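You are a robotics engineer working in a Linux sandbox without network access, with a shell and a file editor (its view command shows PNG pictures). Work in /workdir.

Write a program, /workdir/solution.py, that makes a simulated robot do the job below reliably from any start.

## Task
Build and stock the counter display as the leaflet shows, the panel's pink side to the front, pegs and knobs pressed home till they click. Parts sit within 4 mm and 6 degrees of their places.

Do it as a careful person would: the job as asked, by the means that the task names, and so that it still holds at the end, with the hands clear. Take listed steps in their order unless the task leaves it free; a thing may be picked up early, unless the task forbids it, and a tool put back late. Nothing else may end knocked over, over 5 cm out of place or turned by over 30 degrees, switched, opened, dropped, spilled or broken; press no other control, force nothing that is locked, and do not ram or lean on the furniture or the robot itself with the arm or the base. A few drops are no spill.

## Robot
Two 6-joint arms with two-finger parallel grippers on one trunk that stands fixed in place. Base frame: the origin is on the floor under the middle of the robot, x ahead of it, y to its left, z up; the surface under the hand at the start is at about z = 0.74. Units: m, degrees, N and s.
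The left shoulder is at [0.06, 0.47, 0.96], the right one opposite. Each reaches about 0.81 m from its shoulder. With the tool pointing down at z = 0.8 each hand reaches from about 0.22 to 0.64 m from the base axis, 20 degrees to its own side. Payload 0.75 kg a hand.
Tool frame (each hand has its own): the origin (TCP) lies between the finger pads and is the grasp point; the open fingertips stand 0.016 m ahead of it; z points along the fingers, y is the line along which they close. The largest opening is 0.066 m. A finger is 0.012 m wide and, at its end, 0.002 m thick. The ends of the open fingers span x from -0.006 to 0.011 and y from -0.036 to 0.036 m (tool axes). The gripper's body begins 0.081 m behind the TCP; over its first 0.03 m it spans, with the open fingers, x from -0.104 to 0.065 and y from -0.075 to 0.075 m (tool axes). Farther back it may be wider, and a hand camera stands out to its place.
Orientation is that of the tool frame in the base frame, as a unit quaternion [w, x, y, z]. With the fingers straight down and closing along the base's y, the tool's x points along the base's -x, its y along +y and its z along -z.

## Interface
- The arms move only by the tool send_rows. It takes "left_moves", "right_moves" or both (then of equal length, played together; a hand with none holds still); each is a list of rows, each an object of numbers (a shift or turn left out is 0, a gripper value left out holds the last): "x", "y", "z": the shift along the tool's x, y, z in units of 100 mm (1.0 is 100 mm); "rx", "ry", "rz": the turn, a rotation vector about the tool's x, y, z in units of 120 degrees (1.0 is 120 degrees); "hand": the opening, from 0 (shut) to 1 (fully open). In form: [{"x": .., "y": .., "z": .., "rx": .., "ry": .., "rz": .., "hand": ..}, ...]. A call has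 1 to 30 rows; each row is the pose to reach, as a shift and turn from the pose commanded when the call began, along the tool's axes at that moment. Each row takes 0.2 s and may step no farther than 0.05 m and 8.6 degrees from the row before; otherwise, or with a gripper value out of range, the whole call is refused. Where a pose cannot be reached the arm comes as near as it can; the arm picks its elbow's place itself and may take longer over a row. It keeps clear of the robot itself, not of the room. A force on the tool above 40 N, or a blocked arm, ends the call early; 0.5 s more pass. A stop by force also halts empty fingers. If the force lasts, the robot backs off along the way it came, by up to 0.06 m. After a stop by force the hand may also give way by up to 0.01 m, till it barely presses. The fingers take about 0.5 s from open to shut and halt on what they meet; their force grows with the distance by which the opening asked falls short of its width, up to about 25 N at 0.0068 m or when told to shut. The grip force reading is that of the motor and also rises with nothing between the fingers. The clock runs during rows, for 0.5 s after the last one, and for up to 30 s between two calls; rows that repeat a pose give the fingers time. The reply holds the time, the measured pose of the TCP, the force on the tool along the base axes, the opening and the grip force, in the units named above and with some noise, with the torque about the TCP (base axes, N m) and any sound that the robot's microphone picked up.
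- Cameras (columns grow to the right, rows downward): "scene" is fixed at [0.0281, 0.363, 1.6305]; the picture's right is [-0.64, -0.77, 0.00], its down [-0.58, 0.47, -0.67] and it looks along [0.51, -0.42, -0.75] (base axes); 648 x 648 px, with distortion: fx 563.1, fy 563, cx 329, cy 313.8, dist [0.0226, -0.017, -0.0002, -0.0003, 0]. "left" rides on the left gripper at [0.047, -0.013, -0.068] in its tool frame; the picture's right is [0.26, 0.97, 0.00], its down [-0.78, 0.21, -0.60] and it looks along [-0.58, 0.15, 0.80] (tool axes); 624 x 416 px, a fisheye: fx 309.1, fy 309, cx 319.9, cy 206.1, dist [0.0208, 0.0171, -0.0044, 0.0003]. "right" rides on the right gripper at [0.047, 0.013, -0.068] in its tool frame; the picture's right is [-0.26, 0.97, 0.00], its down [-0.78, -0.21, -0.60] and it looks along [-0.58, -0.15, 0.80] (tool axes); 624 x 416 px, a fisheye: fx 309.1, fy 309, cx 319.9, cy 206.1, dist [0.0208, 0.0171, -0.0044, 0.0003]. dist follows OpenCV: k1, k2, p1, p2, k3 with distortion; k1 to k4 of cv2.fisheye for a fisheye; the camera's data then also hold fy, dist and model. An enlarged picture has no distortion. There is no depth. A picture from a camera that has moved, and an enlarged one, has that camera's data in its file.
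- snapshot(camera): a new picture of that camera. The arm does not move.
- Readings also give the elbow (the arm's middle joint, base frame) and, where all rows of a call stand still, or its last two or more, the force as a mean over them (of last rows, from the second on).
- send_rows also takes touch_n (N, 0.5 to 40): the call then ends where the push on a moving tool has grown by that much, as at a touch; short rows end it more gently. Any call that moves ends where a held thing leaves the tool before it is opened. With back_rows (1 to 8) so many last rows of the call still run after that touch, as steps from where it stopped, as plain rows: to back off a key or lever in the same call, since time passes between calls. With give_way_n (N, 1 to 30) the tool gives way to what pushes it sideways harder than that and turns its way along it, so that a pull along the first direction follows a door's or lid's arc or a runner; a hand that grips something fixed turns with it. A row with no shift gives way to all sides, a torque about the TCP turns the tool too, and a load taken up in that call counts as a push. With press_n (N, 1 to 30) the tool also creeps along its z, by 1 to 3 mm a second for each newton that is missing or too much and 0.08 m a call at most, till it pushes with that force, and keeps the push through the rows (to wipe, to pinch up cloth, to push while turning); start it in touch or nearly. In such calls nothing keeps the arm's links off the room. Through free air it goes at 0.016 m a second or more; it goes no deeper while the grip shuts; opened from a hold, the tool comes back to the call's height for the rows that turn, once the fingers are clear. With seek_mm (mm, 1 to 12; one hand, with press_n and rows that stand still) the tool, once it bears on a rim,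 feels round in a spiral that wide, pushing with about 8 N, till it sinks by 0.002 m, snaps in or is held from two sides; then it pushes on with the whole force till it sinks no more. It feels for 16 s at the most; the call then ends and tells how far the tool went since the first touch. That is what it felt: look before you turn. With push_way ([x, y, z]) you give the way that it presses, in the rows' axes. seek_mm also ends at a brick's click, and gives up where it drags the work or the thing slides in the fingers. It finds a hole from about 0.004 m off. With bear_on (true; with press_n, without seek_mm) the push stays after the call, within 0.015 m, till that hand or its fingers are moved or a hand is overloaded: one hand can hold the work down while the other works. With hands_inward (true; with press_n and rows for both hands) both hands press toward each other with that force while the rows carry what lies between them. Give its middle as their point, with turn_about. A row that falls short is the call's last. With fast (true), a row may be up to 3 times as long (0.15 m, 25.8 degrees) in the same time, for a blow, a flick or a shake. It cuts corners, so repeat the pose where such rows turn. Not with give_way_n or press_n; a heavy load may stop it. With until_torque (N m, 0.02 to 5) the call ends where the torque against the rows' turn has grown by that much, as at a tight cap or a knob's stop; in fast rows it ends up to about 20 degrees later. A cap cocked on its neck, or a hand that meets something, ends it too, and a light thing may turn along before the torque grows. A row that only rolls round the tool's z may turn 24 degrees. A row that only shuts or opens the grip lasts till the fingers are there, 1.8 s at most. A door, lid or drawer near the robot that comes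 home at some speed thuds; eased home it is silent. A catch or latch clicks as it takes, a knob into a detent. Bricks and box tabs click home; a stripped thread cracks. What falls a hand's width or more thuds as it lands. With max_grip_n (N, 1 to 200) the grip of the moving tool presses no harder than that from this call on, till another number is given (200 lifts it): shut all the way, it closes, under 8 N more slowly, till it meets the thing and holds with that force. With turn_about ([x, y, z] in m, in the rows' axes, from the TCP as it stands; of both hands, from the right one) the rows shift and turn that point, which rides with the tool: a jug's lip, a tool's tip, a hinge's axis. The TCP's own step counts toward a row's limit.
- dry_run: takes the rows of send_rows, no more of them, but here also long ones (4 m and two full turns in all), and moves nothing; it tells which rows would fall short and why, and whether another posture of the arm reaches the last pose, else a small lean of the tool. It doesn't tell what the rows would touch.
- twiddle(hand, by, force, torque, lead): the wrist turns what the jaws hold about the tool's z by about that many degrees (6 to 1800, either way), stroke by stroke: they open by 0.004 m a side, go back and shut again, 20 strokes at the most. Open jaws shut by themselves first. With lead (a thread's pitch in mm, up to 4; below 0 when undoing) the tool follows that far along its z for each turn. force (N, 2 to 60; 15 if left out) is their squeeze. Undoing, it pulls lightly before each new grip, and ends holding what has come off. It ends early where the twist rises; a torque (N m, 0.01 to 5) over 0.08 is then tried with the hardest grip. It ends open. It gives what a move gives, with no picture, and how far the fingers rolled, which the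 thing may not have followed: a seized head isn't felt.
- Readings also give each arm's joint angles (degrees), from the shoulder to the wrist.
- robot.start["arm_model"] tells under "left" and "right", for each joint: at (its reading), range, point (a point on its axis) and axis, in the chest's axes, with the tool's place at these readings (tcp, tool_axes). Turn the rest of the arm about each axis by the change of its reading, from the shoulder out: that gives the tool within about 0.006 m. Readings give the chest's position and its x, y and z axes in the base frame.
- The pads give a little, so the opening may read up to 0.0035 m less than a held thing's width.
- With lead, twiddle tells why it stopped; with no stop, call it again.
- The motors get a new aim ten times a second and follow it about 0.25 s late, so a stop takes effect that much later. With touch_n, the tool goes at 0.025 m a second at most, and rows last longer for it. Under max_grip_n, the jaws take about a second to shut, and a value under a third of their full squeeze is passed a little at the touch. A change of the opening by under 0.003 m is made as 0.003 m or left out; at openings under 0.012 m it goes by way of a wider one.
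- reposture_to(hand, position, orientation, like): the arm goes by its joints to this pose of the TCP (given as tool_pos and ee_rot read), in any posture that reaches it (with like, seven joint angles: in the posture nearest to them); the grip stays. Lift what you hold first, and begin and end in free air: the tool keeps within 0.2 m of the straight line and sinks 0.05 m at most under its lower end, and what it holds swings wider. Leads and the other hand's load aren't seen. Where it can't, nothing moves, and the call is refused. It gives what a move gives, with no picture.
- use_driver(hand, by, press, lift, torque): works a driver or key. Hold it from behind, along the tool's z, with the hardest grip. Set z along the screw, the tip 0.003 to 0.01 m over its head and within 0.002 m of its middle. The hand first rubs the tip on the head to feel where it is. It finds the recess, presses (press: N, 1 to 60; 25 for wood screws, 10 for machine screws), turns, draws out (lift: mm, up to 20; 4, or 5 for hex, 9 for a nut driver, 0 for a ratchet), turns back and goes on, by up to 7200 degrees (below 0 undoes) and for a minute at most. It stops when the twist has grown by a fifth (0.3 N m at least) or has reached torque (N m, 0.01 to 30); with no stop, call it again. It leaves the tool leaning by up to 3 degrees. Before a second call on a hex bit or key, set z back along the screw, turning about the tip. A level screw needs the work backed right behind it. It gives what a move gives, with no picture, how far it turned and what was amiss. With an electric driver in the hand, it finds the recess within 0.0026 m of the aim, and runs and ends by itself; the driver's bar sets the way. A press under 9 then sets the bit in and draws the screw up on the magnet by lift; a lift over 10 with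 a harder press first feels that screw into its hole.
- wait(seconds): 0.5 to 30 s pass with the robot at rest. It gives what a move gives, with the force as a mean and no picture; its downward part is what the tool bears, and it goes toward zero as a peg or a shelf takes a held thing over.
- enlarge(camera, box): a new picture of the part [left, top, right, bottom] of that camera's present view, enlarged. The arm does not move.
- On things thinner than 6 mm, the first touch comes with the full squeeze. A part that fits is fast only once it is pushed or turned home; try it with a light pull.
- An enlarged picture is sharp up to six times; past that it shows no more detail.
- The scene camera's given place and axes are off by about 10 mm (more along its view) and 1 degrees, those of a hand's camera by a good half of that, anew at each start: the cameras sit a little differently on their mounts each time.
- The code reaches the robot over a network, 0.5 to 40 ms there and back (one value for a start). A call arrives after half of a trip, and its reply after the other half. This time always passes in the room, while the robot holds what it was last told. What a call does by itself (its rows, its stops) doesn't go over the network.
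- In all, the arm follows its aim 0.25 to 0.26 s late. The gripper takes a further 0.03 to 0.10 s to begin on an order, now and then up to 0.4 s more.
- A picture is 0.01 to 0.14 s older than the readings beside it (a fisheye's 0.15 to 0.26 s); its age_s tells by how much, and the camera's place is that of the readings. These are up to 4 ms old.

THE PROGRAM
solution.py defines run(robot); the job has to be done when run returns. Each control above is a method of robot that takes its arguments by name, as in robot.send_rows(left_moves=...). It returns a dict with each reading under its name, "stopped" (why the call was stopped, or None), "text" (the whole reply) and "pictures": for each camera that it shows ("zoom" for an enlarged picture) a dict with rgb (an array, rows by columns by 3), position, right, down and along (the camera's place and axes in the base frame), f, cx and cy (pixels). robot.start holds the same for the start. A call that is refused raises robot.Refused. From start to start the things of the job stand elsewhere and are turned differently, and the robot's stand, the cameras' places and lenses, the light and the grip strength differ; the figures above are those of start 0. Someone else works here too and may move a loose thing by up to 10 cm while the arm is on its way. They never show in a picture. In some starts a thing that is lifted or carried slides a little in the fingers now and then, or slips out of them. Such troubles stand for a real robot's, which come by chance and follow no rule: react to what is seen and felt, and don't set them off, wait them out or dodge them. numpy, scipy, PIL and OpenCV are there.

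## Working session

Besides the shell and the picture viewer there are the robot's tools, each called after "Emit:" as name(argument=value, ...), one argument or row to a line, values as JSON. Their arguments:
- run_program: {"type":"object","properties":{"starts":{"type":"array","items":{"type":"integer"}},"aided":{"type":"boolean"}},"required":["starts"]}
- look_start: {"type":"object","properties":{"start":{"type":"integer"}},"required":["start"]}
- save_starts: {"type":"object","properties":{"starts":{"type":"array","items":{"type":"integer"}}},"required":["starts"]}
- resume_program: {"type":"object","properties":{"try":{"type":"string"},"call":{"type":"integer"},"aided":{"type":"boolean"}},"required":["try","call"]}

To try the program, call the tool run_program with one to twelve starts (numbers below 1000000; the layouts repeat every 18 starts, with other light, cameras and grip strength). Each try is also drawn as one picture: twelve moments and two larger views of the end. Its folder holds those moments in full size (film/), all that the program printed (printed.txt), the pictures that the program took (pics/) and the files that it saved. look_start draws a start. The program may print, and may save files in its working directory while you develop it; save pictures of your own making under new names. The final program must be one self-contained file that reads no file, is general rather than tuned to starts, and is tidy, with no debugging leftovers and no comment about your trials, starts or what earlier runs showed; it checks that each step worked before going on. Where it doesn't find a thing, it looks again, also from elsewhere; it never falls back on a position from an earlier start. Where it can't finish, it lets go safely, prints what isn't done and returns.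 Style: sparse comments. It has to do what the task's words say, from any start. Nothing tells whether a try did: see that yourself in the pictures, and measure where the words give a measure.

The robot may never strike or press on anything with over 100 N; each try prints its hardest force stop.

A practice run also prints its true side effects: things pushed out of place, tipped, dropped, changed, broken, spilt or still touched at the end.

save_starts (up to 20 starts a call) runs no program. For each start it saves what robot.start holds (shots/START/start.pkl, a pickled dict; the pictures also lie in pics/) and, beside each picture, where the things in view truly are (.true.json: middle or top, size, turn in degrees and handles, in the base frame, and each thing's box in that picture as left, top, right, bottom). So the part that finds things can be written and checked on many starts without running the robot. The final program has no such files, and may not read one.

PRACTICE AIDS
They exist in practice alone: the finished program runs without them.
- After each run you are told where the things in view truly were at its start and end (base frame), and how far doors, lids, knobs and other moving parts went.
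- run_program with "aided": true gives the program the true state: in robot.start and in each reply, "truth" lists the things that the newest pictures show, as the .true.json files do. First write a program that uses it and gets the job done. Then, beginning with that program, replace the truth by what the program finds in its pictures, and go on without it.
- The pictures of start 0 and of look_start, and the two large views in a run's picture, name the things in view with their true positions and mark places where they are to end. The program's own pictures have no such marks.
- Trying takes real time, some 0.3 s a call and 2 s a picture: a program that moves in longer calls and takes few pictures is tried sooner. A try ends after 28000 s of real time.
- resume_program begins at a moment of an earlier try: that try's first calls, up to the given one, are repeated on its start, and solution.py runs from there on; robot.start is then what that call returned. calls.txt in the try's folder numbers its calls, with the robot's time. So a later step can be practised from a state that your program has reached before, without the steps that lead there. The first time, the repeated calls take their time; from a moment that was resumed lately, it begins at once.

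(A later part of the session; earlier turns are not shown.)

```bash
cd /workdir; cat src/08_finding.py src/09_handling.py
```

```text
# ---------------------------------------------------------------- finding the parts

SURVEY = np.array([[10, 23, 61, -2, 102, -70], [52, 20, 54, -26, 103, -56], [35, 26, 55, 25, 103, 20],
                   [37, 35, 34, 24, 100, 64], [42, 25, 55, 4, 76, 121]]) * DEG
CARD_ORDER = ("red", "yellow", "blue", "purple")  # left to right, as on the leaflet
TUB_ORDER = ("black", "orange", "green")
KNOB_RESTS = ((0, 1), (22, 4), (53, 8), (93, 14), (138, 9), (159, 5))  # tilts, and how many headings are tried for each


def standing(x, y, z, yaw):
    return pose((x, y, z), spin(2, yaw))


def facing(x, y, yaw):
    """Of yaw and its opposite, the one that turns a thing's front to the robot."""
    return yaw + np.pi * (heading(yaw + np.pi / 2) @ (x, y, 0) < 0)


def level(shift, yaw, lean=0.1, height=0.2):
    """The covariance of a thing that stands on a known surface."""
    return variances(np.array([shift, shift, height]), np.array([lean, lean, yaw]))


class Finder(Watcher):
    """Finds the parts on the table."""

    def __init__(self, robot):
        super().__init__(robot)

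        def part(name, shape):
            self.things.append(Body(self.belief, name, shape))
            return self.things[-1]

        self.base, self.panel, self.header = (part(name, shape()) for name, shape in (
            ("base", base_shape), ("panel", panel_shape), ("header", header_shape)))
        self.posts = [part("post", post_shape()) for _ in range(2)]
        self.pegs = [part("peg", peg_shape()) for _ in range(4)]
        self.cards = [part(colour + " card", card_shape(colour)) for colour in CARD_ORDER]
        self.knobs = [part("knob", ball_shape()) for _ in range(2)]
        self.tubs = [part(colour + " tub", tub_shape(colour)) for colour in TUB_ORDER]
        self.rest_noted = False

    def review(self, body, shots, least=0.5):
        """Fits a body to earlier shots. Returns how many edge points bear it out, and what share they are."""
        now, good, total = Shot(None, None, self.arms).stance, 0.0, 1e-6
        for shot in shots:
            self.recall(shot.stance)
            found = self.study(shot, body, least)
            if found:
                good, total = good + found[1] * (found[0] >= least), total + found[1] / max(found[0], 0.05)
        self.recall(now)
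        return good, good / total

    def identify(self, bodies, guesses, cov, shots, least=0.5):
        """Keeps the guess at the bodies' poses that the shots bear out best, if any is good enough."""
        before = self.belief.save()
        best = (0.0, before)
        for guess in guesses:
            for body, place in zip(bodies, guess):
                body.put(place, cov)
            ahead = sorted(shots, key=lambda shot: -apply(inv(shot.place), guess[0][:3, 3])[2] /
                           norm(shot.place[:3, 3] - guess[0][:3, 3]) ** 1.5)
            good, share = np.mean([self.review(body, ahead, least) for body in bodies], 0)
            if good * share > best[0] and share > 0.7 * least:
                best = (good * share, self.belief.save())
            self.belief.restore(before)
        self.belief.restore(best[1])
        return best[0] > 0

    def vacant(self, height, margin=0.004):
        """The places of a chart that nothing known takes up."""
        points = grid(MAP_X, MAP_Y, [height])[:, None]
        return (self.gaps(points, 0.0) > margin).reshape(len(MAP_X), -1)

    def fix(self, name, shape, place, beside):
        """Notes a fixture, whose place is as well known as that of a part beside it."""
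        body = next((body for body in self.fixtures if body.name == name), None)
        if not body:
            body = Body(self.belief, name, shape)
            self.fixtures.append(body)
        body.put(standing(*place[:2, 3], TABLE, bearing(place[:3, 0])), np.zeros((6, 6)), beside)
        body.attach(None)

    def find_base(self, shots):
        height = TABLE + BASE_HEIGHT * MM
        for _, x, y, yaw in spots(self.chart(shots, "white", height), 330, 150, 20, 3):
            if self.identify([self.base], [[standing(x, y, height, yaw + half)] for half in (0, np.pi)],
                             level(20, 5), shots, 0.65):
                return

    def find_sheets(self, shots):
        _, x, y, yaw = spots(self.chart(shots, "pink", 0.80, 0.865), 273, 30, 16)[0]
        guess, rack = standing(x, y, 0.876, facing(x, y, yaw)), rack_shape(146, 39, 18)
        self.fix("sheet rack", rack, guess @ pose(-0.015 * Y), None)
        if self.identify([self.panel], [[guess]], level(10, 2, 3.0, 1.5), shots):
            foot = self.panel.pose @ pose(-PANEL_HEIGHT * MM * Z)
            self.fix("sheet rack", rack, foot @ pose(-0.026 * Y), self.panel)
            beside = standing(*apply(foot, -0.053 * Y)[:2], 0.794, bearing(foot[:3, 0]))
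            if self.identify([self.header], [[beside]], level(5, 1, 2.0, 1.5), shots, 0.4):
                self.fix("sheet rack", rack, self.header.pose @ pose(0.026 * Y), self.header)

    def find_posts(self, shots):
        ends = np.array(spots(self.chart(shots, "wood", 0.84, 0.89, 0.94), 22, most=2))[:, 1:3]
        yaw = bearing(ends[1] - ends[0]) + np.pi / 2
        guesses = [[standing(x, y, 0.955, yaw + half) @ pose(-4 * MM * X) for x, y in ends] for half in (0, np.pi)]
        if self.identify(self.posts, guesses, level(4, 4, 0.7, 1.0), shots):
            self.fix("post rack", rack_shape(56, 21, 30), standing(*ends.mean(0), 0, yaw + np.pi / 2), self.posts[0])

    def find_cards(self, shots):
        found = np.array([spots(self.chart(shots, card.shape.colour, 0.775, 0.815), 48, 8)[0] for card in self.cards])
        middle, square = found[:, 1:3].mean(0), cv2.minAreaRect(found[:, 1:3].astype(np.float32))[2] * DEG
        yaw = max((square, square + np.pi / 2), key=lambda yaw: np.cos(2 * (found[:, 3] - yaw)).sum())
        yaw = facing(*middle, yaw)
        if self.identify(self.cards, [[standing(x, y, 0.812, yaw) for _, x, y, _ in found]], level(2, 2, 1.5, 1.0), shots):
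            self.fix("card rack", rack_shape(76, 46, 13), standing(*middle, 0, yaw), self.cards[0])

    def find_pegs(self, shots):
        chart = self.chart(shots, "steel", 0.761) * self.vacant(0.765, 0.01)
        row = np.array([-69, -23, 23, 69])
        _, x, y, yaw = spots(chart, 52, 10, row=row)[0]
        places = (x, y, 0.7605) + row[:, None] * MM * heading(yaw + np.pi / 2)
        guesses = [[frame(place, heading(yaw + half), Z) @ pose(0.023 * Z) for place in places] for half in (0, np.pi)]
        if self.identify(self.pegs, guesses, variances(np.array([2.5, 0.7, 3]), np.array([1.5, 3, 0])), shots):
            self.fix("peg rack", rack_shape(84, 13, 12), standing(x, y, 0, yaw + np.pi / 2), self.pegs[0])

    def find_rest(self, shots):
        """Notes the low rack that may be empty, and the leaflet."""
        self.rest_noted = True
        score, x, y, yaw = spots(self.chart(shots, "wood", 0.748) * self.vacant(0.747, 0.006), 88, 32)[0]
        if score > 0.35:
            self.fix("knob rack", rack_shape(45, 16, 8), standing(x, y, 0, yaw), self.base)
        paper = cv2.blur(self.chart(shots, "white", 0.745) * self.vacant(0.765, 0.02), (3, 3)) > 0.45
        outlines = cv2.findContours(paper.astype(np.uint8), cv2.RETR_EXTERNAL, cv2.CHAIN_APPROX_SIMPLE)[0]
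        if outlines:
            hull = cv2.approxPolyDP(cv2.convexHull(max(outlines, key=cv2.contourArea)), 2, True)[:, 0]
            hull = np.column_stack([MAP_X[hull[:, 1]], MAP_Y[hull[:, 0]]])
            a, b = max(zip(hull, np.roll(hull, 1, 0)),
                       key=lambda ends: np.ptp(ends, 0)[1] * (np.mean(ends, 0)[0] < hull[:, 0].max() - 0.02))
            half = norm(b - a) / 2 / MM + 10
            board = [(u, v, z) for u in (-half, half + 80) for v, z in ((0, 0), (80, 300), (200, 0))]
            middle = (a + b) / 2
            self.fix("leaflet", Shape("white").block(board, False),
                     standing(*middle, 0, facing(*middle, bearing(b - a))), self.base)

    def find_knob(self, knob, shots):
        knob.shape = ball_shape()
        chart = self.chart(shots, "pink", 0.755) * self.vacant(0.76)
        for score, x, y, _ in spots(chart, 26, most=3):
            if score > 0.2 and self.identify([knob], [[pose((x, y, 0.754))]], variances(3, 0), shots):
                return

    def find_tub(self, tub, shots):
        chart = self.chart(shots, tub.shape.colour, 0.782) * self.vacant(0.77)
        for score, x, y, _ in spots(chart, 42, most=4):
            if score > 0.08 and self.identify([tub], [[pose((x, y, 0.782))]], level(3, 0, 0.3, 0.5), shots):
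                return

    def find_part(self, body, shots):
        """Finds a single part, where it was last or at the start, or else anywhere on the table."""
        if body.origin is not None and self.identify([body], [[body.pose], [body.origin]], variances(4, 4), shots, 0.55):
            return
        if body in self.tubs:
            self.find_tub(body, shots)
        elif body in self.knobs:
            self.find_knob(body, shots)

    def find_all(self, shots):
        """Finds the lost parts. One that isn't found still counts as an obstacle where it was last."""
        lost = [body for body in self.things if body.lost]
        for body in lost:
            body.known = False
        for bodies, find in (([self.base], self.find_base), ([self.panel, self.header], self.find_sheets),
                             (self.posts, self.find_posts), (self.cards, self.find_cards), (self.pegs, self.find_pegs)):
            if not all(body.known or body.origin is not None and body is not self.base for body in bodies):
                self.frame_shots(shots)
                find(shots)
        self.frame_shots(shots)
        if len(self.fixtures) == 4 and not self.rest_noted:
            self.find_rest(shots)
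        for body in lost:
            if not body.known and body is not self.base:
                self.find_part(body, shots)
        for body in lost:
            body.lost, body.known = not body.known, body.known or body.origin is not None

    def survey(self):
        """Looks over the whole table with both hands, and again from other places for what is missing."""
        shots = []
        for attempt in range(3):
            pictures = []
            for arm in (arm for arm in self.arms if not arm.load):
                self.park(self.other(arm))
                for joints in SURVEY:
                    joints = (joints + attempt * RNG.uniform(-1, 1, 6) * [0.12, 0, 0, 0.15, 0, 0.3]) * arm.mirror
                    raised = joints - np.arange(attempt, 12)[:, None] * (0, 0.05, 0, 0, 0, 0)
                    self.travel(arm, raised[np.argmax(self.clearance(arm, raised, OPENING) > MARGIN)], hand=OPENING)
                    pictures.append((arm, self.picture(arm.camera), Shot(None, arm.camera, self.arms)))
                self.balance(arm.camera, [picture for owner, picture, _ in pictures if owner is arm])
            self.park(self.right)
            for arm, picture, shot in pictures:
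                shot.view, arm.width = View(picture, self.gains[arm.side]), shot.stance[arm is self.right][1]
                self.calibrate(arm, shot)
                shots.append(shot)
            self.find_all(shots)
            if not any(body.lost for body in self.things):
                return
        raise Trouble("not found: " + ", ".join(body.name for body in self.things if body.lost))

    def views_round(self, arm, point, rise, near, far, skip=()):
        """Brings a hand's camera to one side of a point after another."""
        for side in unit(heading(bearing(arm.shoulder - point) + np.array([0, 1.4, -1.4, 2.6])) + rise * Z):
            self.travel(arm, self.vantage(arm, point, lambda ways: 6 * ways @ side, near, far, skip), hand=OPENING)
            yield arm

    def orient(self, knob):
        """Finds which way up a knob lies."""
        arm, shots = self.left if knob.position[1] > -0.05 else self.right, []
        self.make_way(arm, aim(knob.position + 0.05 * Z, 0, 0))
        knob.shape = ball_shape()
        axes = [spin(2, yaw) @ spin(1, tilt * DEG) for tilt, count in KNOB_RESTS for yaw in np.arange(count) * 2 * np.pi / count]
        for _ in self.views_round(arm, knob.position, 0.9, 0.12, 0.2, [knob]):
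            knob.loosen(variances(1 if shots else 3, 0))
            shots.append(self.shoot(arm.camera, knob.position, 0.035))
            if (self.study(shots[-1], knob) or [0])[0] < 0.4:
                break
            if len(shots) > 2:
                self.frame_shots(shots)
                knob.shape = knob_shape()
                if self.identify([knob], [[pose(knob.position, axis)] for axis in axes], variances(1.5, np.array([9, 9, 0])), shots):
                    return
                knob.shape = ball_shape()
        raise Lost(knob)

    def search(self, body):
        """Looks for a part round the place where it was last, then over the whole table."""
        body.attach(None)
        arm = self.left if (body.position[1] > -0.05 or self.right.load) and not self.left.load else self.right
        self.park(self.other(arm))
        shots = []
        for _ in self.views_round(arm, np.r_[body.position[:2], (body.position[2] + TABLE) / 2], 1.2, 0.2, 0.32, [body]):
            shots.append(self.shoot(arm.camera))
            if len(shots) > 2:
                self.find_all(shots)
            if not body.lost:
                return
        self.survey()

# ---------------------------------------------------------------- handling

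TIP = np.array([0.0037, 0, 0.016])  # the middle between the fingertips, in the tool frame
STAND_OFF = 0.045


def pinches(points, closings, ways):
    """Tool poses with the fingertips at the points, closing along the given lines and pointing the given ways."""
    poses = frame(points, ways, closings)
    return np.concatenate([poses, poses @ turn(np.pi * Z)]) @ pose(-TIP)


def leaning(azimuths, tilts):
    return heading(azimuths) * np.sin(tilts)[:, None] - Z * np.cos(tilts)[:, None]


def backed(poses, distance):
    return poses @ pose(-distance * Z)


class Handler(Finder):
    """Takes parts up and sets them down."""

    def comfort(self, arm, stations):
        """Rates sets of tool poses by the arm's postures; -inf where it can't go through them."""
        q, slack = arm.solve(stations)
        smooth = abs(np.diff(q, axis=1)).max((1, 2), initial=0) < 1.2
        lowest = (stations[..., 2, :3] @ arm.palm[:, :3].T - arm.palm[:, 3]).min(-1) + stations[..., 2, 3]
        stretched = np.maximum(75 * DEG - q[..., 2].min(1), 0)
        score = 2 * np.minimum(slack.min(1), 0.3) - 2 * stretched ** 2 - 10 * np.maximum(stretched - 42 * DEG, 0)
        return np.where((slack.min(1) > 0.02) & smooth & (lowest.min(1) > TABLE), score, -np.inf)

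    def fitness(self, arm, stations, width, skip, bonus, most=150, alone=True):
        """Rates sets of tool poses by their comfort and room; -inf where any pose of a set is no good."""
        score = bonus + self.comfort(arm, stations)
        rated = np.full(len(score), -np.inf)
        order = np.argsort(-score)[:np.isfinite(score).sum()]
        for some in np.array_split(order, np.arange(most, len(order), most))[:8]:
            if len(some):
                q = arm.solve(stations[some])[0].reshape(-1, 6)
                room = self.clearance(arm, q, width, None, skip, alone).reshape(len(some), -1).min(1)
                rated[some] = np.where(room > 0.0015, score[some] - 0.004 / np.clip(room, 1e-4, 0.02), -np.inf)
            if np.isfinite(rated).sum() > most / 3:
                break
        return rated

    def pick_stations(self, body, grasps, lift):
        tools = body.pose @ grasps
        return np.stack([backed(tools, STAND_OFF), backed(tools, STAND_OFF / 2), tools, shifted(tools, lift)], -3)

    def place_stations(self, tools, hover):
        return np.stack([shifted(tools, hover), tools, backed(tools, STAND_OFF / 2), backed(tools, STAND_OFF)], -3)

    def choose(self, body, grasps, bonus, opening, lift, targets=None, hover=None, held=None):
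        """The arm and grasp (with its number) that suit both where a part is and one of the poses it may be given."""
        best, held = (-np.inf, None, None, None), grasps if held is None else held
        picks = self.pick_stations(body, grasps, lift)
        for arm in (arm for arm in self.arms if not arm.load):
            score, hand = bonus, arm.hand_beads(opening)[::3]
            for poses, beads, room in ((held, arm.palm, 0.005), (backed(grasps, STAND_OFF), hand, 0.012)):
                gaps = body.shape.distance(apply(poses, beads[:, :3])) - beads[:, 3]
                score = np.where(gaps.min(1) > room, score, -np.inf)
            if targets is not None:
                fair = np.flatnonzero(np.isfinite(score + self.comfort(arm, picks)))
                stations = self.place_stations(targets[:, None] @ held[fair], hover)
                swing = abs(arm.solve(stations[:, :, 0])[0] - arm.solve(picks[fair, -1])[0])[..., 3:].sum(-1)
                rated = self.fitness(arm, stations.reshape(-1, *stations.shape[2:]), opening, [body],
                                     (score[fair] - 0.06 * swing).ravel(), 400)
                score[fair] = rated.reshape(swing.shape).max(0)
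            score = self.fitness(arm, picks, opening, [body], score)
            best = max(best, (score.max(), arm, grasps[score.argmax()], score.argmax()), key=lambda choice: choice[0])
        if best[1] is None:
            raise NoHold(f"no way to hold the {body.name}")
        print("GRASP", body.name, best[1].side, fmt(apply(best[2], TIP) / MM), "z", fmt(best[2][:3, 2], 2), "x", fmt(best[2][:3, 0], 2), round(best[0], 2))
        return best[1:]

    def make_way(self, arm, goal):
        """Parks the other arm if it stands near where this one is going."""
        other = self.other(arm)
        mine = arm.beads(np.linspace(arm.joints, arm.solve(goal)[0], 4)[1:])[0].reshape(-1, 3)
        if cdist(mine, other.beads(other.joints)[0]).min() < 0.14:
            self.park(other)

    def sight(self, camera, body, point=(0, 0, 0), radius=None, least=0.5):
        """Looks at a point of a body. Returns whether the body is there."""
        found = self.study(self.shoot(camera, None if radius is None else apply(body.pose, point), radius), body, least)
        return found is not None and found[0] >= least

    def approach(self, arm, body, grasp, opening, doubt, radius=None, tolerance=1 * MM):
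        """Brings the open fingers round a part, having looked at it from close by."""
        arm.opening, least = opening, 0.33 if body in self.cards else 0.5
        self.make_way(arm, body.pose @ grasp)
        self.travel(arm, backed(body.pose @ grasp, STAND_OFF), hand=opening)
        body.loosen(doubt)
        if not self.sight(arm.camera, body, apply(grasp, TIP), radius, least):
            raise Lost(body)
        self.line(arm, backed(body.pose @ grasp, 0.022))
        self.settle(arm, backed(body.pose @ grasp, 0.022), TIP, 1.5 * tolerance, 1.5 * DEG, 3, arm.tool.pose[:3, 2])
        if not self.sight(arm.camera, body, apply(grasp, TIP), radius, least):
            raise Lost(body)
        self.line(arm, body.pose @ grasp, 0.008)
        self.settle(arm, body.pose @ grasp, TIP, tolerance, 1.0 * DEG, 5)
        print("  > at", body.name, twist(offset(body.pose @ grasp @ pose(TIP), arm.tool.pose @ pose(TIP))), fmt(arm.joints / DEG, 0))

    def clasp(self, arm, body, grasp, thickness, more=0.003, play=2.0, gropes=()):
        """Shuts the fingers on a part, which then rides with the tool. Where they catch on something beside
        the part, they try again with each of the shifts in `gropes`."""
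        for shift in (*gropes, None):
            self.send(arm, [arm.rest(arm.joints) + arm.give(arm.joints, -Z)], 0)
            if shift is None or arm.width < thickness + more:
                break
            print("  > grope", arm.width, shift)
            self.grip(arm, arm.opening)
            self.settle(arm, body.pose @ shifted(grasp, shift), TIP, 0.6 * MM, 1.0 * DEG, 5)
        if not thickness - 0.0042 < arm.width < thickness + more or arm.width < 0.0004:
            self.release(arm)
            raise Trouble(f"the fingers missed the {body.name}")
        body.attach(arm.tool)
        body.local = shifted(body.local, -apply(body.local @ grasp, TIP)[1] * Y)
        body.loosen(variances(np.array([0.5, 0.3, 0.5]) * play, play), arm.tool.pose @ pose(TIP))
        arm.load, arm.held_width = body, min(arm.width, thickness)

    def release(self, arm, doubt=variances(1.0, 1.0), opening=None):
        """Opens the fingers and draws them straight back."""
        body, arm.load = arm.load, None
        if body:
            body.attach(None)
            body.loosen(doubt)
        self.grip(arm, opening or arm.opening)
        self.line(arm, backed(arm.tool.pose, STAND_OFF))

    def best_target(self, arm, targets, hover, bonus=0.0):
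        """Of the poses that the load may be given, the one that suits the arm best."""
        stations = self.place_stations(targets @ inv(arm.load.local), hover)
        score = self.fitness(arm, stations, min(arm.opening, arm.width + 0.016), [arm.load], bonus)
        if np.isinf(score.max()):
            raise Trouble(f"no way to set the {arm.load.name} down")
        return targets[score.argmax()]

    def lift(self, arm, way):
        """Draws the load straight out of its place, or leaves it there if it sticks."""
        start, name = arm.tool.pose, arm.load.name
        for _ in range(3):
            self.line(arm, shifted(start, way), 0.008)
            self.check_hold(arm)
            if (arm.tool.pose - start)[:3, 3] @ unit(way) > norm(way) - 0.012:
                return
        self.line(arm, start, 0.006)
        self.release(arm)
        raise Trouble(f"the {name} did not come up")

    def set_down(self, arm, target):
        """Lowers the load to a pose on the table till it bears on it, and lets go."""
        goal = target @ inv(arm.load.local)
        self.make_way(arm, goal)
        self.travel(arm, shifted(goal, 0.04 * Z))
        self.line(arm, shifted(goal, 0.011 * Z))
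        self.check_hold(arm)
        for _ in range(7):
            height = arm.tool.position[2]
            self.ease(arm, shifted(goal, (height - 0.003 - goal[2, 3]) * Z), force=-1.5 * Z, learn=0)
            if arm.tool.position[2] > height - 0.001 and height < goal[2, 3] + 0.009:
                break
        self.release(arm, variances(2, 1 if arm.load in self.tubs else 5))
```

```bash
cd /workdir; cat src/10_base.py
```

```text
# ---------------------------------------------------------------- bringing the base within reach

WORK = np.array([0.34, 0.012, -90 * DEG])  # where both arms reach all of the display
DRAG, DRAG_RADIUS = 13.0, 0.094  # the table's friction on the base, and its mean lever
LATTICE = np.array([0.015, 0.015, 7.5 * DEG])
# For tubs and knobs: the opening, the thickness, and the ways to set them down (tilts and height), the better first.
TUB = 0.056, 0.041, (((0,), TUB_HEIGHT), ((-90, 90), 21))
KNOB = 0.042, 0.0275, (((0,), KNOB_FLAT), ((-93, 93), 13.7))


def round_grasps(centre, beyond, most):
    """Grasps across a round thing, leaned from its axis by up to `most` degrees. The fingertips reach
    `beyond` the point of its axis at the height `centre`."""
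    azimuth, tilt = grid(np.arange(0, 180, 12) * DEG, np.arange(-most, most + 1, 10) * DEG).T
    ways = leaning(azimuth, tilt)
    return pinches((centre * Z + beyond * ways) * MM, heading(azimuth + np.pi / 2), ways)


def steepness(body, grasps):
    """A bonus for grasps that come from above, and along a round thing's axis."""
    return -(body.pose @ grasps)[:, 2, 2] - 0.5 * grasps[:, 2, 2] - 1.5


def base_handles():
    """Pinches on the walls of the wells and sockets: a tool pose in the base's frame, the wall's thickness, a toll."""
    walls = [((u, WELL_V, -7.5), Y, 31, (-36, -20, 0, 20, 36), 0) for u in (-37.5, 37.5)]
    walls += [((u, -68.5, -7.5), X, 13, (-36, -20, 0, 20, 36), 0) for u in WELLS[::2]]
    walls += [((u, SOCKET_V, -4.5), Y, 15.3, (-18, 18), 4) for u in (-157.4, 157.4)]
    for point, along, width, tilts, toll in walls:
        for tilt in np.array(tilts) * DEG:
            for grasp in pinches((np.array([point]) - along * point[2] * np.sin(tilt) * (0.5 if toll else 1)) * MM,
                                 np.cross(along, Z), along * np.sin(tilt) - Z * np.cos(tilt)):
                yield grasp, width * MM, toll + 3 * (1 - np.cos(tilt))


def base_pose(state):
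    return pose(state * [1, 1, 0] + (TABLE + BASE_HEIGHT * MM) * Z, spin(2, state[..., 2]))


def state_of(place):
    return np.r_[place[:2, 3], bearing(place[:3, 0])]


def drag_wrench(move, lever):
    """The force and the torque at a handle, `lever` away from the middle, for a move (x, y, yaw) of the base."""
    scale = DRAG / norm(move * [1, 1, DRAG_RADIUS])[..., None]
    force = scale * move * [1, 1, 0]
    return force, scale * move * [0, 0, DRAG_RADIUS ** 2] - np.cross(lever * [1, 1, 0], force)


@contextlib.contextmanager
def hidden(bodies):
    """Leaves the bodies out of what is known of the room for a while."""
    for body in bodies:
        body.known = False
    try:
        yield
    finally:
        for body in bodies:
            body.known = True


class Dragger(Handler):
    """Clears the way, and slides and turns the base to where it can be built on."""

    def base_state(self):
        return state_of(self.base.pose)

    def mounted(self):
        return [body for body in self.things if body.rides_on(self.base)]

    def base_lattice(self):
        """The cells, states and room of the free places for the base; the first is where it stands."""
        cells = grid(np.arange(-26, 12), np.arange(-16, 17), np.arange(48))
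        cells = cells[np.argsort(cells.any(1), kind="stable")]
        states = self.base_state() + cells * LATTICE
        inside = (abs(states[:, :2] - (0.5, -0.05)) < (0.2, 0.16)).all(1) | (abs(cells[:, :2]) < 2).all(1)
        cells, states = cells[inside], states[inside]
        rim = np.array([(u, v, -30) for u, v in grid(np.linspace(-165, 165, 23), np.linspace(-75, 75, 11))
                        if abs(u) == 165 or abs(v) == 75]) * MM
        flat = grid(MAP_X, MAP_Y, [TABLE + 0.004])[:, None]
        chart = self.gaps(flat, 0.0, [self.base, *self.tubs, *self.knobs, *self.mounted()], floor=-1).reshape(len(MAP_X), -1)
        room = []
        for some in np.array_split(states, 40):
            at = ((apply(base_pose(some), rim)[..., :2] - (MAP_X[0], MAP_Y[0])) / CELL).astype(np.float32)
            room += list(cv2.remap(chart.astype(np.float32), at[..., 1], at[..., 0], cv2.INTER_LINEAR).min(1))
        free = np.array(room) > min(0.012, room[0] - 0.002)
        return cells[free], states[free], np.array(room)[free]

    def base_way(self, pinch_torque):
        """The cheapest chain of strokes (arm, grasp, wall, states) that brings the base to its place."""
        cells, states, room = self.base_lattice()
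        moves = np.array([m for m in grid(*[(-1, 0, 1)] * 3) if m.any()])
        lengths = norm(moves * [1, 1, 0.8]).astype(np.float32)
        index = np.full((60, 60, 48), len(cells))
        index[tuple(cells.T)] = np.arange(len(cells))
        after = np.array([index[tuple(((cells + m) % index.shape).T)] for m in moves])
        options, tolls, torques = [], [], []
        others = [body for body in self.things + self.fixtures if body not in self.mounted()]
        for arm, (grasp, wall, toll) in itertools.product(self.arms, base_handles()):
            hand = arm.hand_beads(wall + 0.013)
            near = apply(self.base.pose @ np.array([grasp, backed(grasp, STAND_OFF)]), hand[:, :3])
            if arm.load or self.gaps(near, hand[:, 3], others, floor=-1).min() < 0.008:
                continue
            tools = base_pose(states) @ grasp
            fits = (arm.solve(tools)[1] > 0.1) & (apply(tools, arm.palm[-8:, :3])[..., 0].min(1) > PLATFORM_X + 0.01)
            fits[fits] = arm.solve(backed(tools[fits], STAND_OFF))[1] > 0.04
            if fits.any():
                lever = spin(2, states[0, 2] + np.arange(48) * LATTICE[2]) @ grasp[:3, 3]
                torque = abs(drag_wrench(moves[:, None] * LATTICE, lever)[1][..., 2])
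                options.append((arm, grasp, wall))
                torques.append(np.where(torque < pinch_torque, 2 * torque, np.inf))
                tolls.append(np.where(fits, 1 + 0.02 / np.clip(room, 0.003, 0.05) + toll, np.inf))
        if not options:
            return None
        tolls, torques = np.array(tolls, np.float32), np.array(torques, np.float32)
        away = norm(np.column_stack([states[:, :2] - WORK[:2], wrap(states[:, 2] - WORK[2])]) / LATTICE)
        barred = np.column_stack([np.where(np.isinf(tolls), tolls, 0), np.full(len(options), np.inf, np.float32)])
        left = barred + np.r_[np.where(away < 1.8, 8 * away, np.inf), 0].astype(np.float32)
        for _ in range(150):
            before = left.copy()
            for m, length in enumerate(lengths):
                onward = length * (tolls + torques[:, m, cells[:, 2]]) + left[:, after[m]]
                np.minimum(left[:, :-1], onward, out=left[:, :-1])
            np.minimum(left, left.min(0) + barred + 18, out=left)
            if (before == left).all():
                break
        strokes, node = [], 0
        while np.isfinite(left[:, node].min()):
            k = left[:, node].argmin()
            way = [states[node]]
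            while True:
                onward = lengths * (tolls[k, node] + torques[k, :, cells[node, 2]]) + left[k, after[:, node]]
                if onward.min() > left[k, node] + 1e-3:
                    break
                way.append(way[-1] + moves[onward.argmin()] * LATTICE)
                node = after[onward.argmin(), node]
            if away[node] < 1.8 and left[:, node].min() > 8 * away[node] - 1e-3:
                goal = np.r_[WORK[:2], way[-1][2] + wrap(WORK[2] - way[-1][2])]
                return strokes + [(*options[k], np.array(way[:max(1, len(way) - 1)] + [goal]))]
            strokes.append((*options[k], np.array(way)))

    def free_places(self, body, swept):
        """Some places on the table near a loose part that are free, and out of the way."""
        places = grid(np.arange(0.26, 0.47, 0.02), np.arange(-0.54, 0.39, 0.02), [TABLE + 0.004])
        places = places[(self.gaps(places[:, None], 0.0, [body], most=0.07, floor=-1) > 0.06) & (swept(places) > 0.07)]
        before_pegs = np.array([apply(peg.pose, -0.13 * Z) for peg in self.pegs])
        places = places[np.argsort(norm(places - body.position) + 0.3 * (cdist(places, before_pegs).min(1) < 0.07))[:48:6]]
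        return places - 0.004 * Z

    def set_aside(self, body, swept=lambda places: 1.0, choose=None):
        """Stands a tub or a knob at a free place or, failing that, lays it there on its side."""
        tub, choose = body in self.tubs, choose or self.choose_with_room
        opening, thickness, rests = TUB if tub else KNOB
        if not tub:
            self.orient(body)
        grasps = round_grasps(-18, 0, 50 if body.pose[2, 2] > 0.9 else 160) if tub else round_grasps(-1.5, 4, 160)
        unrolled = pose(rotation=spin(2, np.pi / 2 - bearing(grasps[:, :3, 1]))) @ grasps
        for tilts, height in rests:
            targets = np.array([pose(place + height * MM * Z, spin(2, yaw) @ spin(1, tilt * DEG))
                                for place in self.free_places(body, swept) for yaw in np.arange(0, 360, 30) * DEG for tilt in tilts])
            with contextlib.suppress(NoHold):
                arm, grasp, k = choose(body, grasps, steepness(body, grasps), opening, 0.045 * Z, targets, 0.04 * Z, unrolled)
                self.approach(arm, body, grasp, opening, variances(2.5, 0), 0.04)
                self.clasp(arm, body, grasp, thickness)
                self.lift(arm, 0.045 * Z)
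                targets = targets @ unrolled[k] @ inv(grasp)
                return self.set_down(arm, self.best_target(arm, targets, 0.04 * Z, -2 * norm(targets[:, :3, 3] - body.position)))
        raise NoHold(f"no way to move the {body.name}")

    def loose_parts(self):
        return [body for body in self.tubs + self.knobs if body.known and not body.parent]

    def choose_with_room(self, part, grasps, bonus, opening, lift, *rest):
        """Chooses a grasp, and first moves loose parts aside if they leave none."""
        with contextlib.suppress(NoHold):
            return self.choose(part, grasps, bonus, opening, lift, *rest)
        loose = [body for body in self.loose_parts() if body is not part]
        with hidden(loose):
            arm, grasp, _ = self.choose(part, grasps, bonus, opening, lift, *rest)
        centres, radii = arm.beads(arm.solve(self.pick_stations(part, grasp, lift))[0], opening)

        def swept(points):
            return np.min([cdist(points + 0.02 * Z, station) - radii for station in centres], (0, 2))

        for body in loose:
            if swept(body.position[None] - 0.03 * Z)[0] < 0.035:
                self.set_aside(body, swept, self.choose)
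        return self.choose(part, grasps, bonus, opening, lift, *rest)

    def stroke(self, arm, grasp, wall, states):
        """Pinches a wall of the base and leads the base through the states, as long as it follows."""
        self.approach(arm, self.base, grasp, wall + 0.013, level(2, 1))
        self.clasp(arm, self.base, grasp, wall + 0.002)
        self.base.attach(None)
        arm.load, aimed = None, states[0]
        states[1:-1] = (states[:-2] + 2 * states[1:-1] + states[2:]) / 4
        for leg in np.array_split(states[1:], int(np.ceil((len(states) - 1) / 3))) + [states[-1:]] * 2:
            now = self.base_state()
            now[2] = aimed[2] + wrap(now[2] - aimed[2])
            slid = state_of(inv(base_pose(now)) @ arm.tool.pose @ inv(grasp))
            if abs(slid[2]) > 14 * DEG or arm.width < 0.6 * wall or norm((now - states[-1]) / LATTICE) < 0.4:
                break
            held, way = standing(*slid[:2], 0, slid[2]) @ grasp, np.vstack([now, leg])
            way = np.array([np.interp(np.arange(0, len(leg) + 0.1, 0.5), range(len(way)), column) for column in way.T]).T
            places, aimed = base_pose(way[1:]), leg[-1]
            wrench = np.hstack(drag_wrench(np.diff(way, axis=0), (places @ held - places)[:, :3, 3])) - [0, 0, 1.5, 0, 0, 0]
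            went = self.follow(arm, arm.solve(places @ held)[0], wrench)
            place = base_pose(state_of(arm.tool.pose @ inv(held)))
            self.base.put(place, level(2.5, 7, 0.3, 0.5), about=pose(apply(place @ grasp, TIP)))
            seen = self.sight(arm.camera, self.base)
            print("LEG", went, seen, np.round((self.base_state() - aimed)[:2] / MM), round(wrap(self.base_state() - aimed)[2] / DEG, 1), np.round(slid / [MM, MM, DEG], 1), arm.width, arm.force)
            if not (went and seen):
                break
        self.relax(arm)
        self.release(arm)
        self.base.loosen(level(2, 2))
        if not self.sight(arm.camera, self.base):
            raise Lost(self.base)

    def base_placed(self, leniency=1):
        miss = self.base_state() - WORK
        return norm(miss[:2]) < 0.013 * leniency and abs(wrap(miss[2])) < 4 * DEG * leniency

    def bring_base(self):
        for _ in range(20):
            if self.base_placed():
                return
            strokes = self.base_way(0.4) or self.base_way(0.9)
            if not strokes:
                break
            places = base_pose(np.vstack([stroke[-1] for stroke in strokes]))

            def swept(points):
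                return self.base.shape.distance(apply(inv(places), points)).min(0)

            in_way = [body for body in self.loose_parts() if swept(body.position[None] - 0.01 * Z)[0] < 0.045]
            if in_way:
                self.set_aside(in_way[RNG.integers(len(in_way))], swept)
            else:
                self.stroke(*strokes[0])
        raise Trouble("the base is not within reach")
```

```bash
cd /workdir; cat src/11_mating.py
```

```text
# ---------------------------------------------------------------- putting one part into another

class Fit:
    """How a part goes home, in mm: its pose there and the way in, both in the first host's frame; the travel
    from the first touch to home, and how much of it shows that the part has entered; the part's leading points."""

    def __init__(self, part, hosts, seat, way, depth, bite, *points, rolls=(0,), spare=0.0, sway=0.0,
                 capture=0.004):
        self.part, self.hosts, self.way = part, hosts, way
        self.seat = pose(seat[:3, 3] * MM, seat[:3, :3])
        self.depth, self.bite, self.points = depth * MM, bite * MM, np.array(points) * MM
        self.rolls = pose(rotation=spin(2, np.array(rolls) * DEG))  # the turns about its own axis that make no odds
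        self.spare = spare  # how far short of home it may be let go, to slide the rest by itself
        self.sway = sway  # how far the first host may rock back when it is touched
        self.capture = capture  # how far aside the part may be and still go in

    def frame(self):
        return self.hosts[0].pose

    @property
    def forward(self):
        return self.frame()[:3, :3] @ self.way

    @property
    def home(self):
        return self.frame() @ self.seat

    def place(self, gap):
        """The part's pose in the room, `gap` short of the first touch."""
        return shifted(self.home, -(self.depth + gap) * self.forward)

    def tool(self, gap):
        return self.place(gap) @ inv(self.part.local)

    def span(self, gap):
        """The poses at which the part may be let go, and the shift from there to `gap` short of the first touch."""
        return self.place(self.spare - self.depth) @ self.rolls, (self.spare - self.depth - gap) * self.forward

    def mouths(self):
        return apply(self.place(0), self.points)

    def gaps(self):
        return (self.mouths() - apply(self.part.pose, self.points)) @ self.forward

    def aside(self):
        return apply(self.part.pose, self.points) - self.mouths() + np.outer(self.gaps(), self.forward)

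    def short(self):
        """How far the part still is from home."""
        return self.gaps().max() + self.depth

    def engaged(self):
        return self.gaps().min() < 0 and self.short() > -0.03 and norm(self.aside()).max() < 0.008


class Grooves(Fit):
    """A fit between two posts, in the axes of the base, from the middle between the posts' tops."""

    def frame(self):
        first, second, base = (host.pose for host in self.hosts)
        along = second[:3, 3] - first[:3, 3]
        return frame((first + second)[:3, 3] / 2, base[:3, 2], np.cross(base[:3, 2], along))


class Hook(Fit):
    """A fit on a peg, from the peg's collar and in the panel's axes as the peg slants them."""

    def frame(self):
        panel, peg = (host.pose for host in self.hosts)
        return pose(peg[:3, 3], alignment(panel[:3, 1], peg[:3, 2]) @ panel[:3, :3])


class Fitter(Dragger):
    """Guides a held part home under the eyes of both hands."""

    def holder(self, part):
        return next((arm for arm in self.arms if arm.load is part), None)

    def fetch(self, fit, grasps, bonus, opening, thickness, lift, gap, doubt, radius=None, gropes=()):
        """Takes a part up in a way that suits its place, unless it is in a hand already."""
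        part, arm = fit.part, self.holder(fit.part)
        if not arm:
            lift = (fit.gaps().min() - gap) * fit.forward if fit.engaged() else lift * Z
            arm, grasp, _ = self.choose_with_room(part, grasps, bonus, opening, lift, *fit.span(gap))
            self.approach(arm, part, grasp, opening, doubt, radius)
            self.clasp(arm, part, grasp, thickness, gropes=gropes)
            self.lift(arm, lift)
        return arm

    def shake(self, arm, shift, twist):
        """Allows for the load having moved in the fingers."""
        self.check_hold(arm)
        arm.load.loosen(variances(np.array([1, 0.3, 1]) * shift, np.array([0.6, 1, 0.4]) * twist), arm.tool.pose @ pose(TIP))

    def spot(self, shot, body, doubts, about=None):
        """Fits a body to a shot, with more doubt each time that it isn't there. Returns how many of its
        edge points are seen, or None if the shot belies it."""
        before = self.belief.save()
        for doubt in doubts:
            body.loosen(doubt, about)
            found = self.study(shot, body, 0.55)
            if found and found[0] >= 0.55:
                return found[1]
            self.belief.restore(before)
            if not found:
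                return 0

    def find_in_hand(self, arm, shots):
        """Measures how the load sits in the fingers, in which it may have slid or swung."""
        part, tool, before = arm.load, arm.tool.pose, self.belief.save()
        down = -Z + tool[2, 1] * tool[:3, 1]
        best = (0.0, before)
        for slid, shift, twist in [(0, 1.5, 2), (0, 4, 10)] + [(slid, 5, 6) for slid in np.arange(0.01, 0.06, 0.01)]:
            part.local = inv(tool) @ shifted(part.pose, slid * down)
            if part.shape.distance(apply(inv(part.local), TIP[None] - 0.008 * Z))[0] < 0.012:
                self.shake(arm, shift, twist)
                good, share = self.review(part, shots, 0.45)
                if share > 0.5 and good * share > 1.04 * best[0]:
                    best = (good * share, self.belief.save())
            self.belief.restore(before)
        self.belief.restore(best[1])
        return best[0] > 0

    def regard(self, arm, fit):
        """Finds the hosts and the load again in whole pictures. Returns whether the load was seen."""
        shot = self.shoot(self.other(arm).camera)
        if self.spot(shot, self.base, (level(3, 1), level(20, 6))) is None:
            raise Lost(self.base)
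        for host in fit.hosts:
            host is self.base or self.study(shot, host)
        seen = self.find_in_hand(arm, [shot, self.shoot(arm.camera)])
        self.report(fit, "regarded")
        return seen

    def present(self, arm, fit, gap, rate, near=0.12, far=0.22, bonus=0.0):
        """Holds the load before its place, and brings the other hand's camera to where it sees both."""
        other = self.other(arm)
        fit.seat[:3, :3] = (inv(fit.frame()) @ self.best_target(arm, *fit.span(gap), bonus))[:3, :3]
        self.make_way(arm, fit.tool(gap))
        self.travel(arm, fit.tool(gap))
        self.check_hold(arm)
        arm.way_out = fit.tool(gap)
        end = fit.tool(fit.spare - fit.depth)
        ahead = arm.solve(np.array([fit.tool(0), end, backed(end, STAND_OFF)]))[0]
        points = np.vstack([fit.mouths(), apply(fit.part.pose, fit.points)])
        for _ in range(2):
            self.travel(other, self.vantage(other, points, rate, near, far, ahead=ahead))
            if self.regard(arm, fit):
                return
            rate = functools.partial(lambda old, ways: old(ways) + RNG.normal(size=len(ways)), rate)
        raise Trouble(f"the {fit.part.name} is not to be seen in the hand")

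    def compare(self, arm, fit, radius=0.03, both=False):
        """Measures the load against its hosts in enlarged pictures of its leading points."""
        cameras = [self.other(arm).camera] + [arm.camera] * both
        fit.hosts[0].loosen(variances(0, fit.sway * np.array([250, 25, 80])), self.base.pose @ pose(SOCKET_V * MM * Y))
        for camera, point in itertools.product(cameras, fit.points):
            gap = np.clip(fit.gaps().mean(), 0, 0.04)
            shot = self.shoot(camera, apply(fit.place(gap / 2), point), radius + gap / 2)
            seen = [self.study(shot, body, 0.45) for body in (*fit.hosts, fit.part)]
            if camera is cameras[0] and any(found and found[0] < 0.3 for found in seen):
                if not self.regard(arm, fit):
                    raise Trouble(f"the {fit.part.name} is not to be seen in the hand")
                break
        self.report(fit, "seen")

    def report(self, fit, words):
        print("  >", words, fit.part.name, "aside", fmt(fit.aside() / MM), "gaps", fmt(fit.gaps() / MM), "sd", fmt(np.sqrt(np.diag(fit.part.doubt(fit.hosts[0], fit.points[0]))) / MM, 2), "tilt", fmt(offset(fit.place(0), fit.part.pose)[3:] / DEG))

    def enter(self, arm, fit, tolerance, both):
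        """Leads the load into the mouth of its place, and tries again where it lands on the rim."""
        for attempt in range(10):
            if fit.gaps().min() < 0.008:
                self.line(arm, shifted(arm.tool.pose, (fit.gaps().min() - 0.012) * fit.forward), 0.008)
            elif fit.gaps().min() > 0.016:
                self.line(arm, fit.tool(0.013), 0.008)
            self.ease(arm, fit.tool(0.006 + fit.sway * (attempt > 0)))
            self.shake(arm, 0.2, 0.3)
            self.compare(arm, fit, both=both)
            if norm(fit.aside()).max() > 0.008 or fit.gaps().min() < 0.001:
                continue
            for gap in (0.0035, 0.002, 0.003, 0.002):
                self.ease(arm, fit.tool(gap))
                self.report(fit, "eased")
                if norm(fit.aside()).max() < tolerance:
                    break
            self.ease(arm, fit.tool(-min(fit.bite + 0.003 + fit.sway, fit.depth)), 0.0015, learn=0)
            self.report(fit, "pecked")
            self.shake(arm, 0.7, 0.7)
            self.compare(arm, fit)
            if fit.gaps().max() < -fit.bite and norm(fit.aside()).max() < fit.capture:
                return
        raise Trouble(f"the {fit.part.name} does not go in")

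    def drive(self, arm, fit, forces, close=1.0 * MM):
        """Slides an entered load home, and pushes harder each time that it stays short."""
        while fit.short() > fit.spare + 0.03:
            before = fit.short()
            self.line(arm, fit.tool(max(before - 0.045, fit.spare + 0.02) - fit.depth), 0.006)
            self.shake(arm, 0.7, 0.7)
            self.compare(arm, fit, 0.06)
            if fit.short() > before - 0.005:
                break
        spares = np.arange(0, fit.spare + 1e-6, 0.002)
        joints = arm.solve(np.array([fit.tool(spare - fit.depth) for spare in spares]))[0]
        spare = spares[np.argmax(np.r_[self.clearance(arm, joints[:-1], 0.02, alone=True) > 0.005, True])] if fit.spare else 0
        for force in forces:
            self.ease(arm, fit.tool(spare - fit.depth - 0.001), 0.003, force * fit.forward, 0)
            self.report(fit, "pushed")
            self.shake(arm, 0.7, 0.7)
            self.compare(arm, fit, 0.05)
            if fit.short() < spare + close:
                return
        raise Trouble(f"the {fit.part.name} does not go home")

    def lean(self, arm, anchor, force):
        """Pushes with a force from where the joints were anchored."""
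        return self.send(arm, [arm.rest(anchor) + arm.give(anchor, force)])

    def clicked(self):
        return any(sound in self.heard for sound in ("snap", "click"))

    def press(self, arm, fit, most, brace=None):
        """Pushes an entered load harder and harder till it clicks; another hand may hold against it."""
        self.heard, start, gone, given = "", shifted(arm.tool.pose, -fit.aside().mean(0)), 0.0, 0.0
        anchor, push, hold = brace and brace.joints, 2.0, 2.0
        while push <= most and gone < fit.depth + 0.012 and abs(given) < 0.008:
            self.ease(arm, shifted(start, (gone + 0.0015) * fit.forward), 0.003, push * fit.forward, 0)
            gone = (arm.tool.pose - start)[:3, 3] @ fit.forward
            if brace:
                given = (brace.tool.pose - brace.tool_at(anchor))[:3, 3] @ fit.forward
            print("  > press", push, hold, fmt((arm.tool.pose - start)[:3, 3] / MM), brace and fmt((brace.tool.pose - brace.tool_at(anchor))[:3, 3] / MM), fmt(arm.force, 0), brace and fmt(brace.force, 0))
            if self.clicked():
                break
            push += 2.5 if given < 0.002 else 0.5
            if brace:
                hold += 2.5 if given > -0.002 else 0.5
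                self.lean(brace, anchor, -hold * fit.forward)
        reached = arm.joints
        for share in np.linspace(1, 0, int(push / 5) + 2)[1:]:
            self.lean(arm, reached, share * push * fit.forward)
            if brace:
                self.lean(brace, anchor, -share * hold * fit.forward)
        return self.clicked()

    def check_seat(self, fit, doubt, arms, leeway):
        """Looks whether a part is at its place, from more sides if need be, and notes it there."""
        part, released, astray = fit.part, fit.part.pose, 0
        along = pose(fit.home[:3, 3], alignment(Z, fit.forward))
        doubts = [variances(np.array([0.3, 0.3, 2]), 0.3), variances(np.array([1.5, 1.5, 3]), 2),
                  variances(np.array([1.5, 1.5, 5 + fit.spare / MM]), 3)]
        for arm in itertools.chain(arms, self.views_round(arms[0], fit.home[:3, 3], 0.7, 0.16, 0.3, [part])):
            part.put(fit.home, doubt, self.base if self.base in fit.hosts else fit.hosts[0])
            shot = self.shoot(arm.camera, part.position, max(0.045, 1.3 * part.shape.radius()))
            for host in fit.hosts:
                self.study(shot, host)
            seen = self.spot(shot, part, doubts, along) or 0
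            print("  > left", part.name, round(seen), twist(offset(fit.home, part.pose)))
            if seen > 25 and abs(fit.short()) < leeway:
                part.put(part.pose if part in self.pegs else fit.home, doubt, part.parent)
                return
            astray += seen > 25
            if astray == 2:
                part.attach(None)
                raise Trouble(f"the {part.name} is not home")
        part.put(released, doubt)
        raise Lost(part)

    def leave(self, arm, fit, doubt, opening=None, eyes=None, leeway=2.5 * MM):
        """Lets go of a part at its place, and checks that it stays there."""
        arm.way_out = None
        self.relax(arm)
        self.release(arm, opening=opening)
        self.check_seat(fit, doubt, eyes or [self.other(arm), arm], leeway)
```

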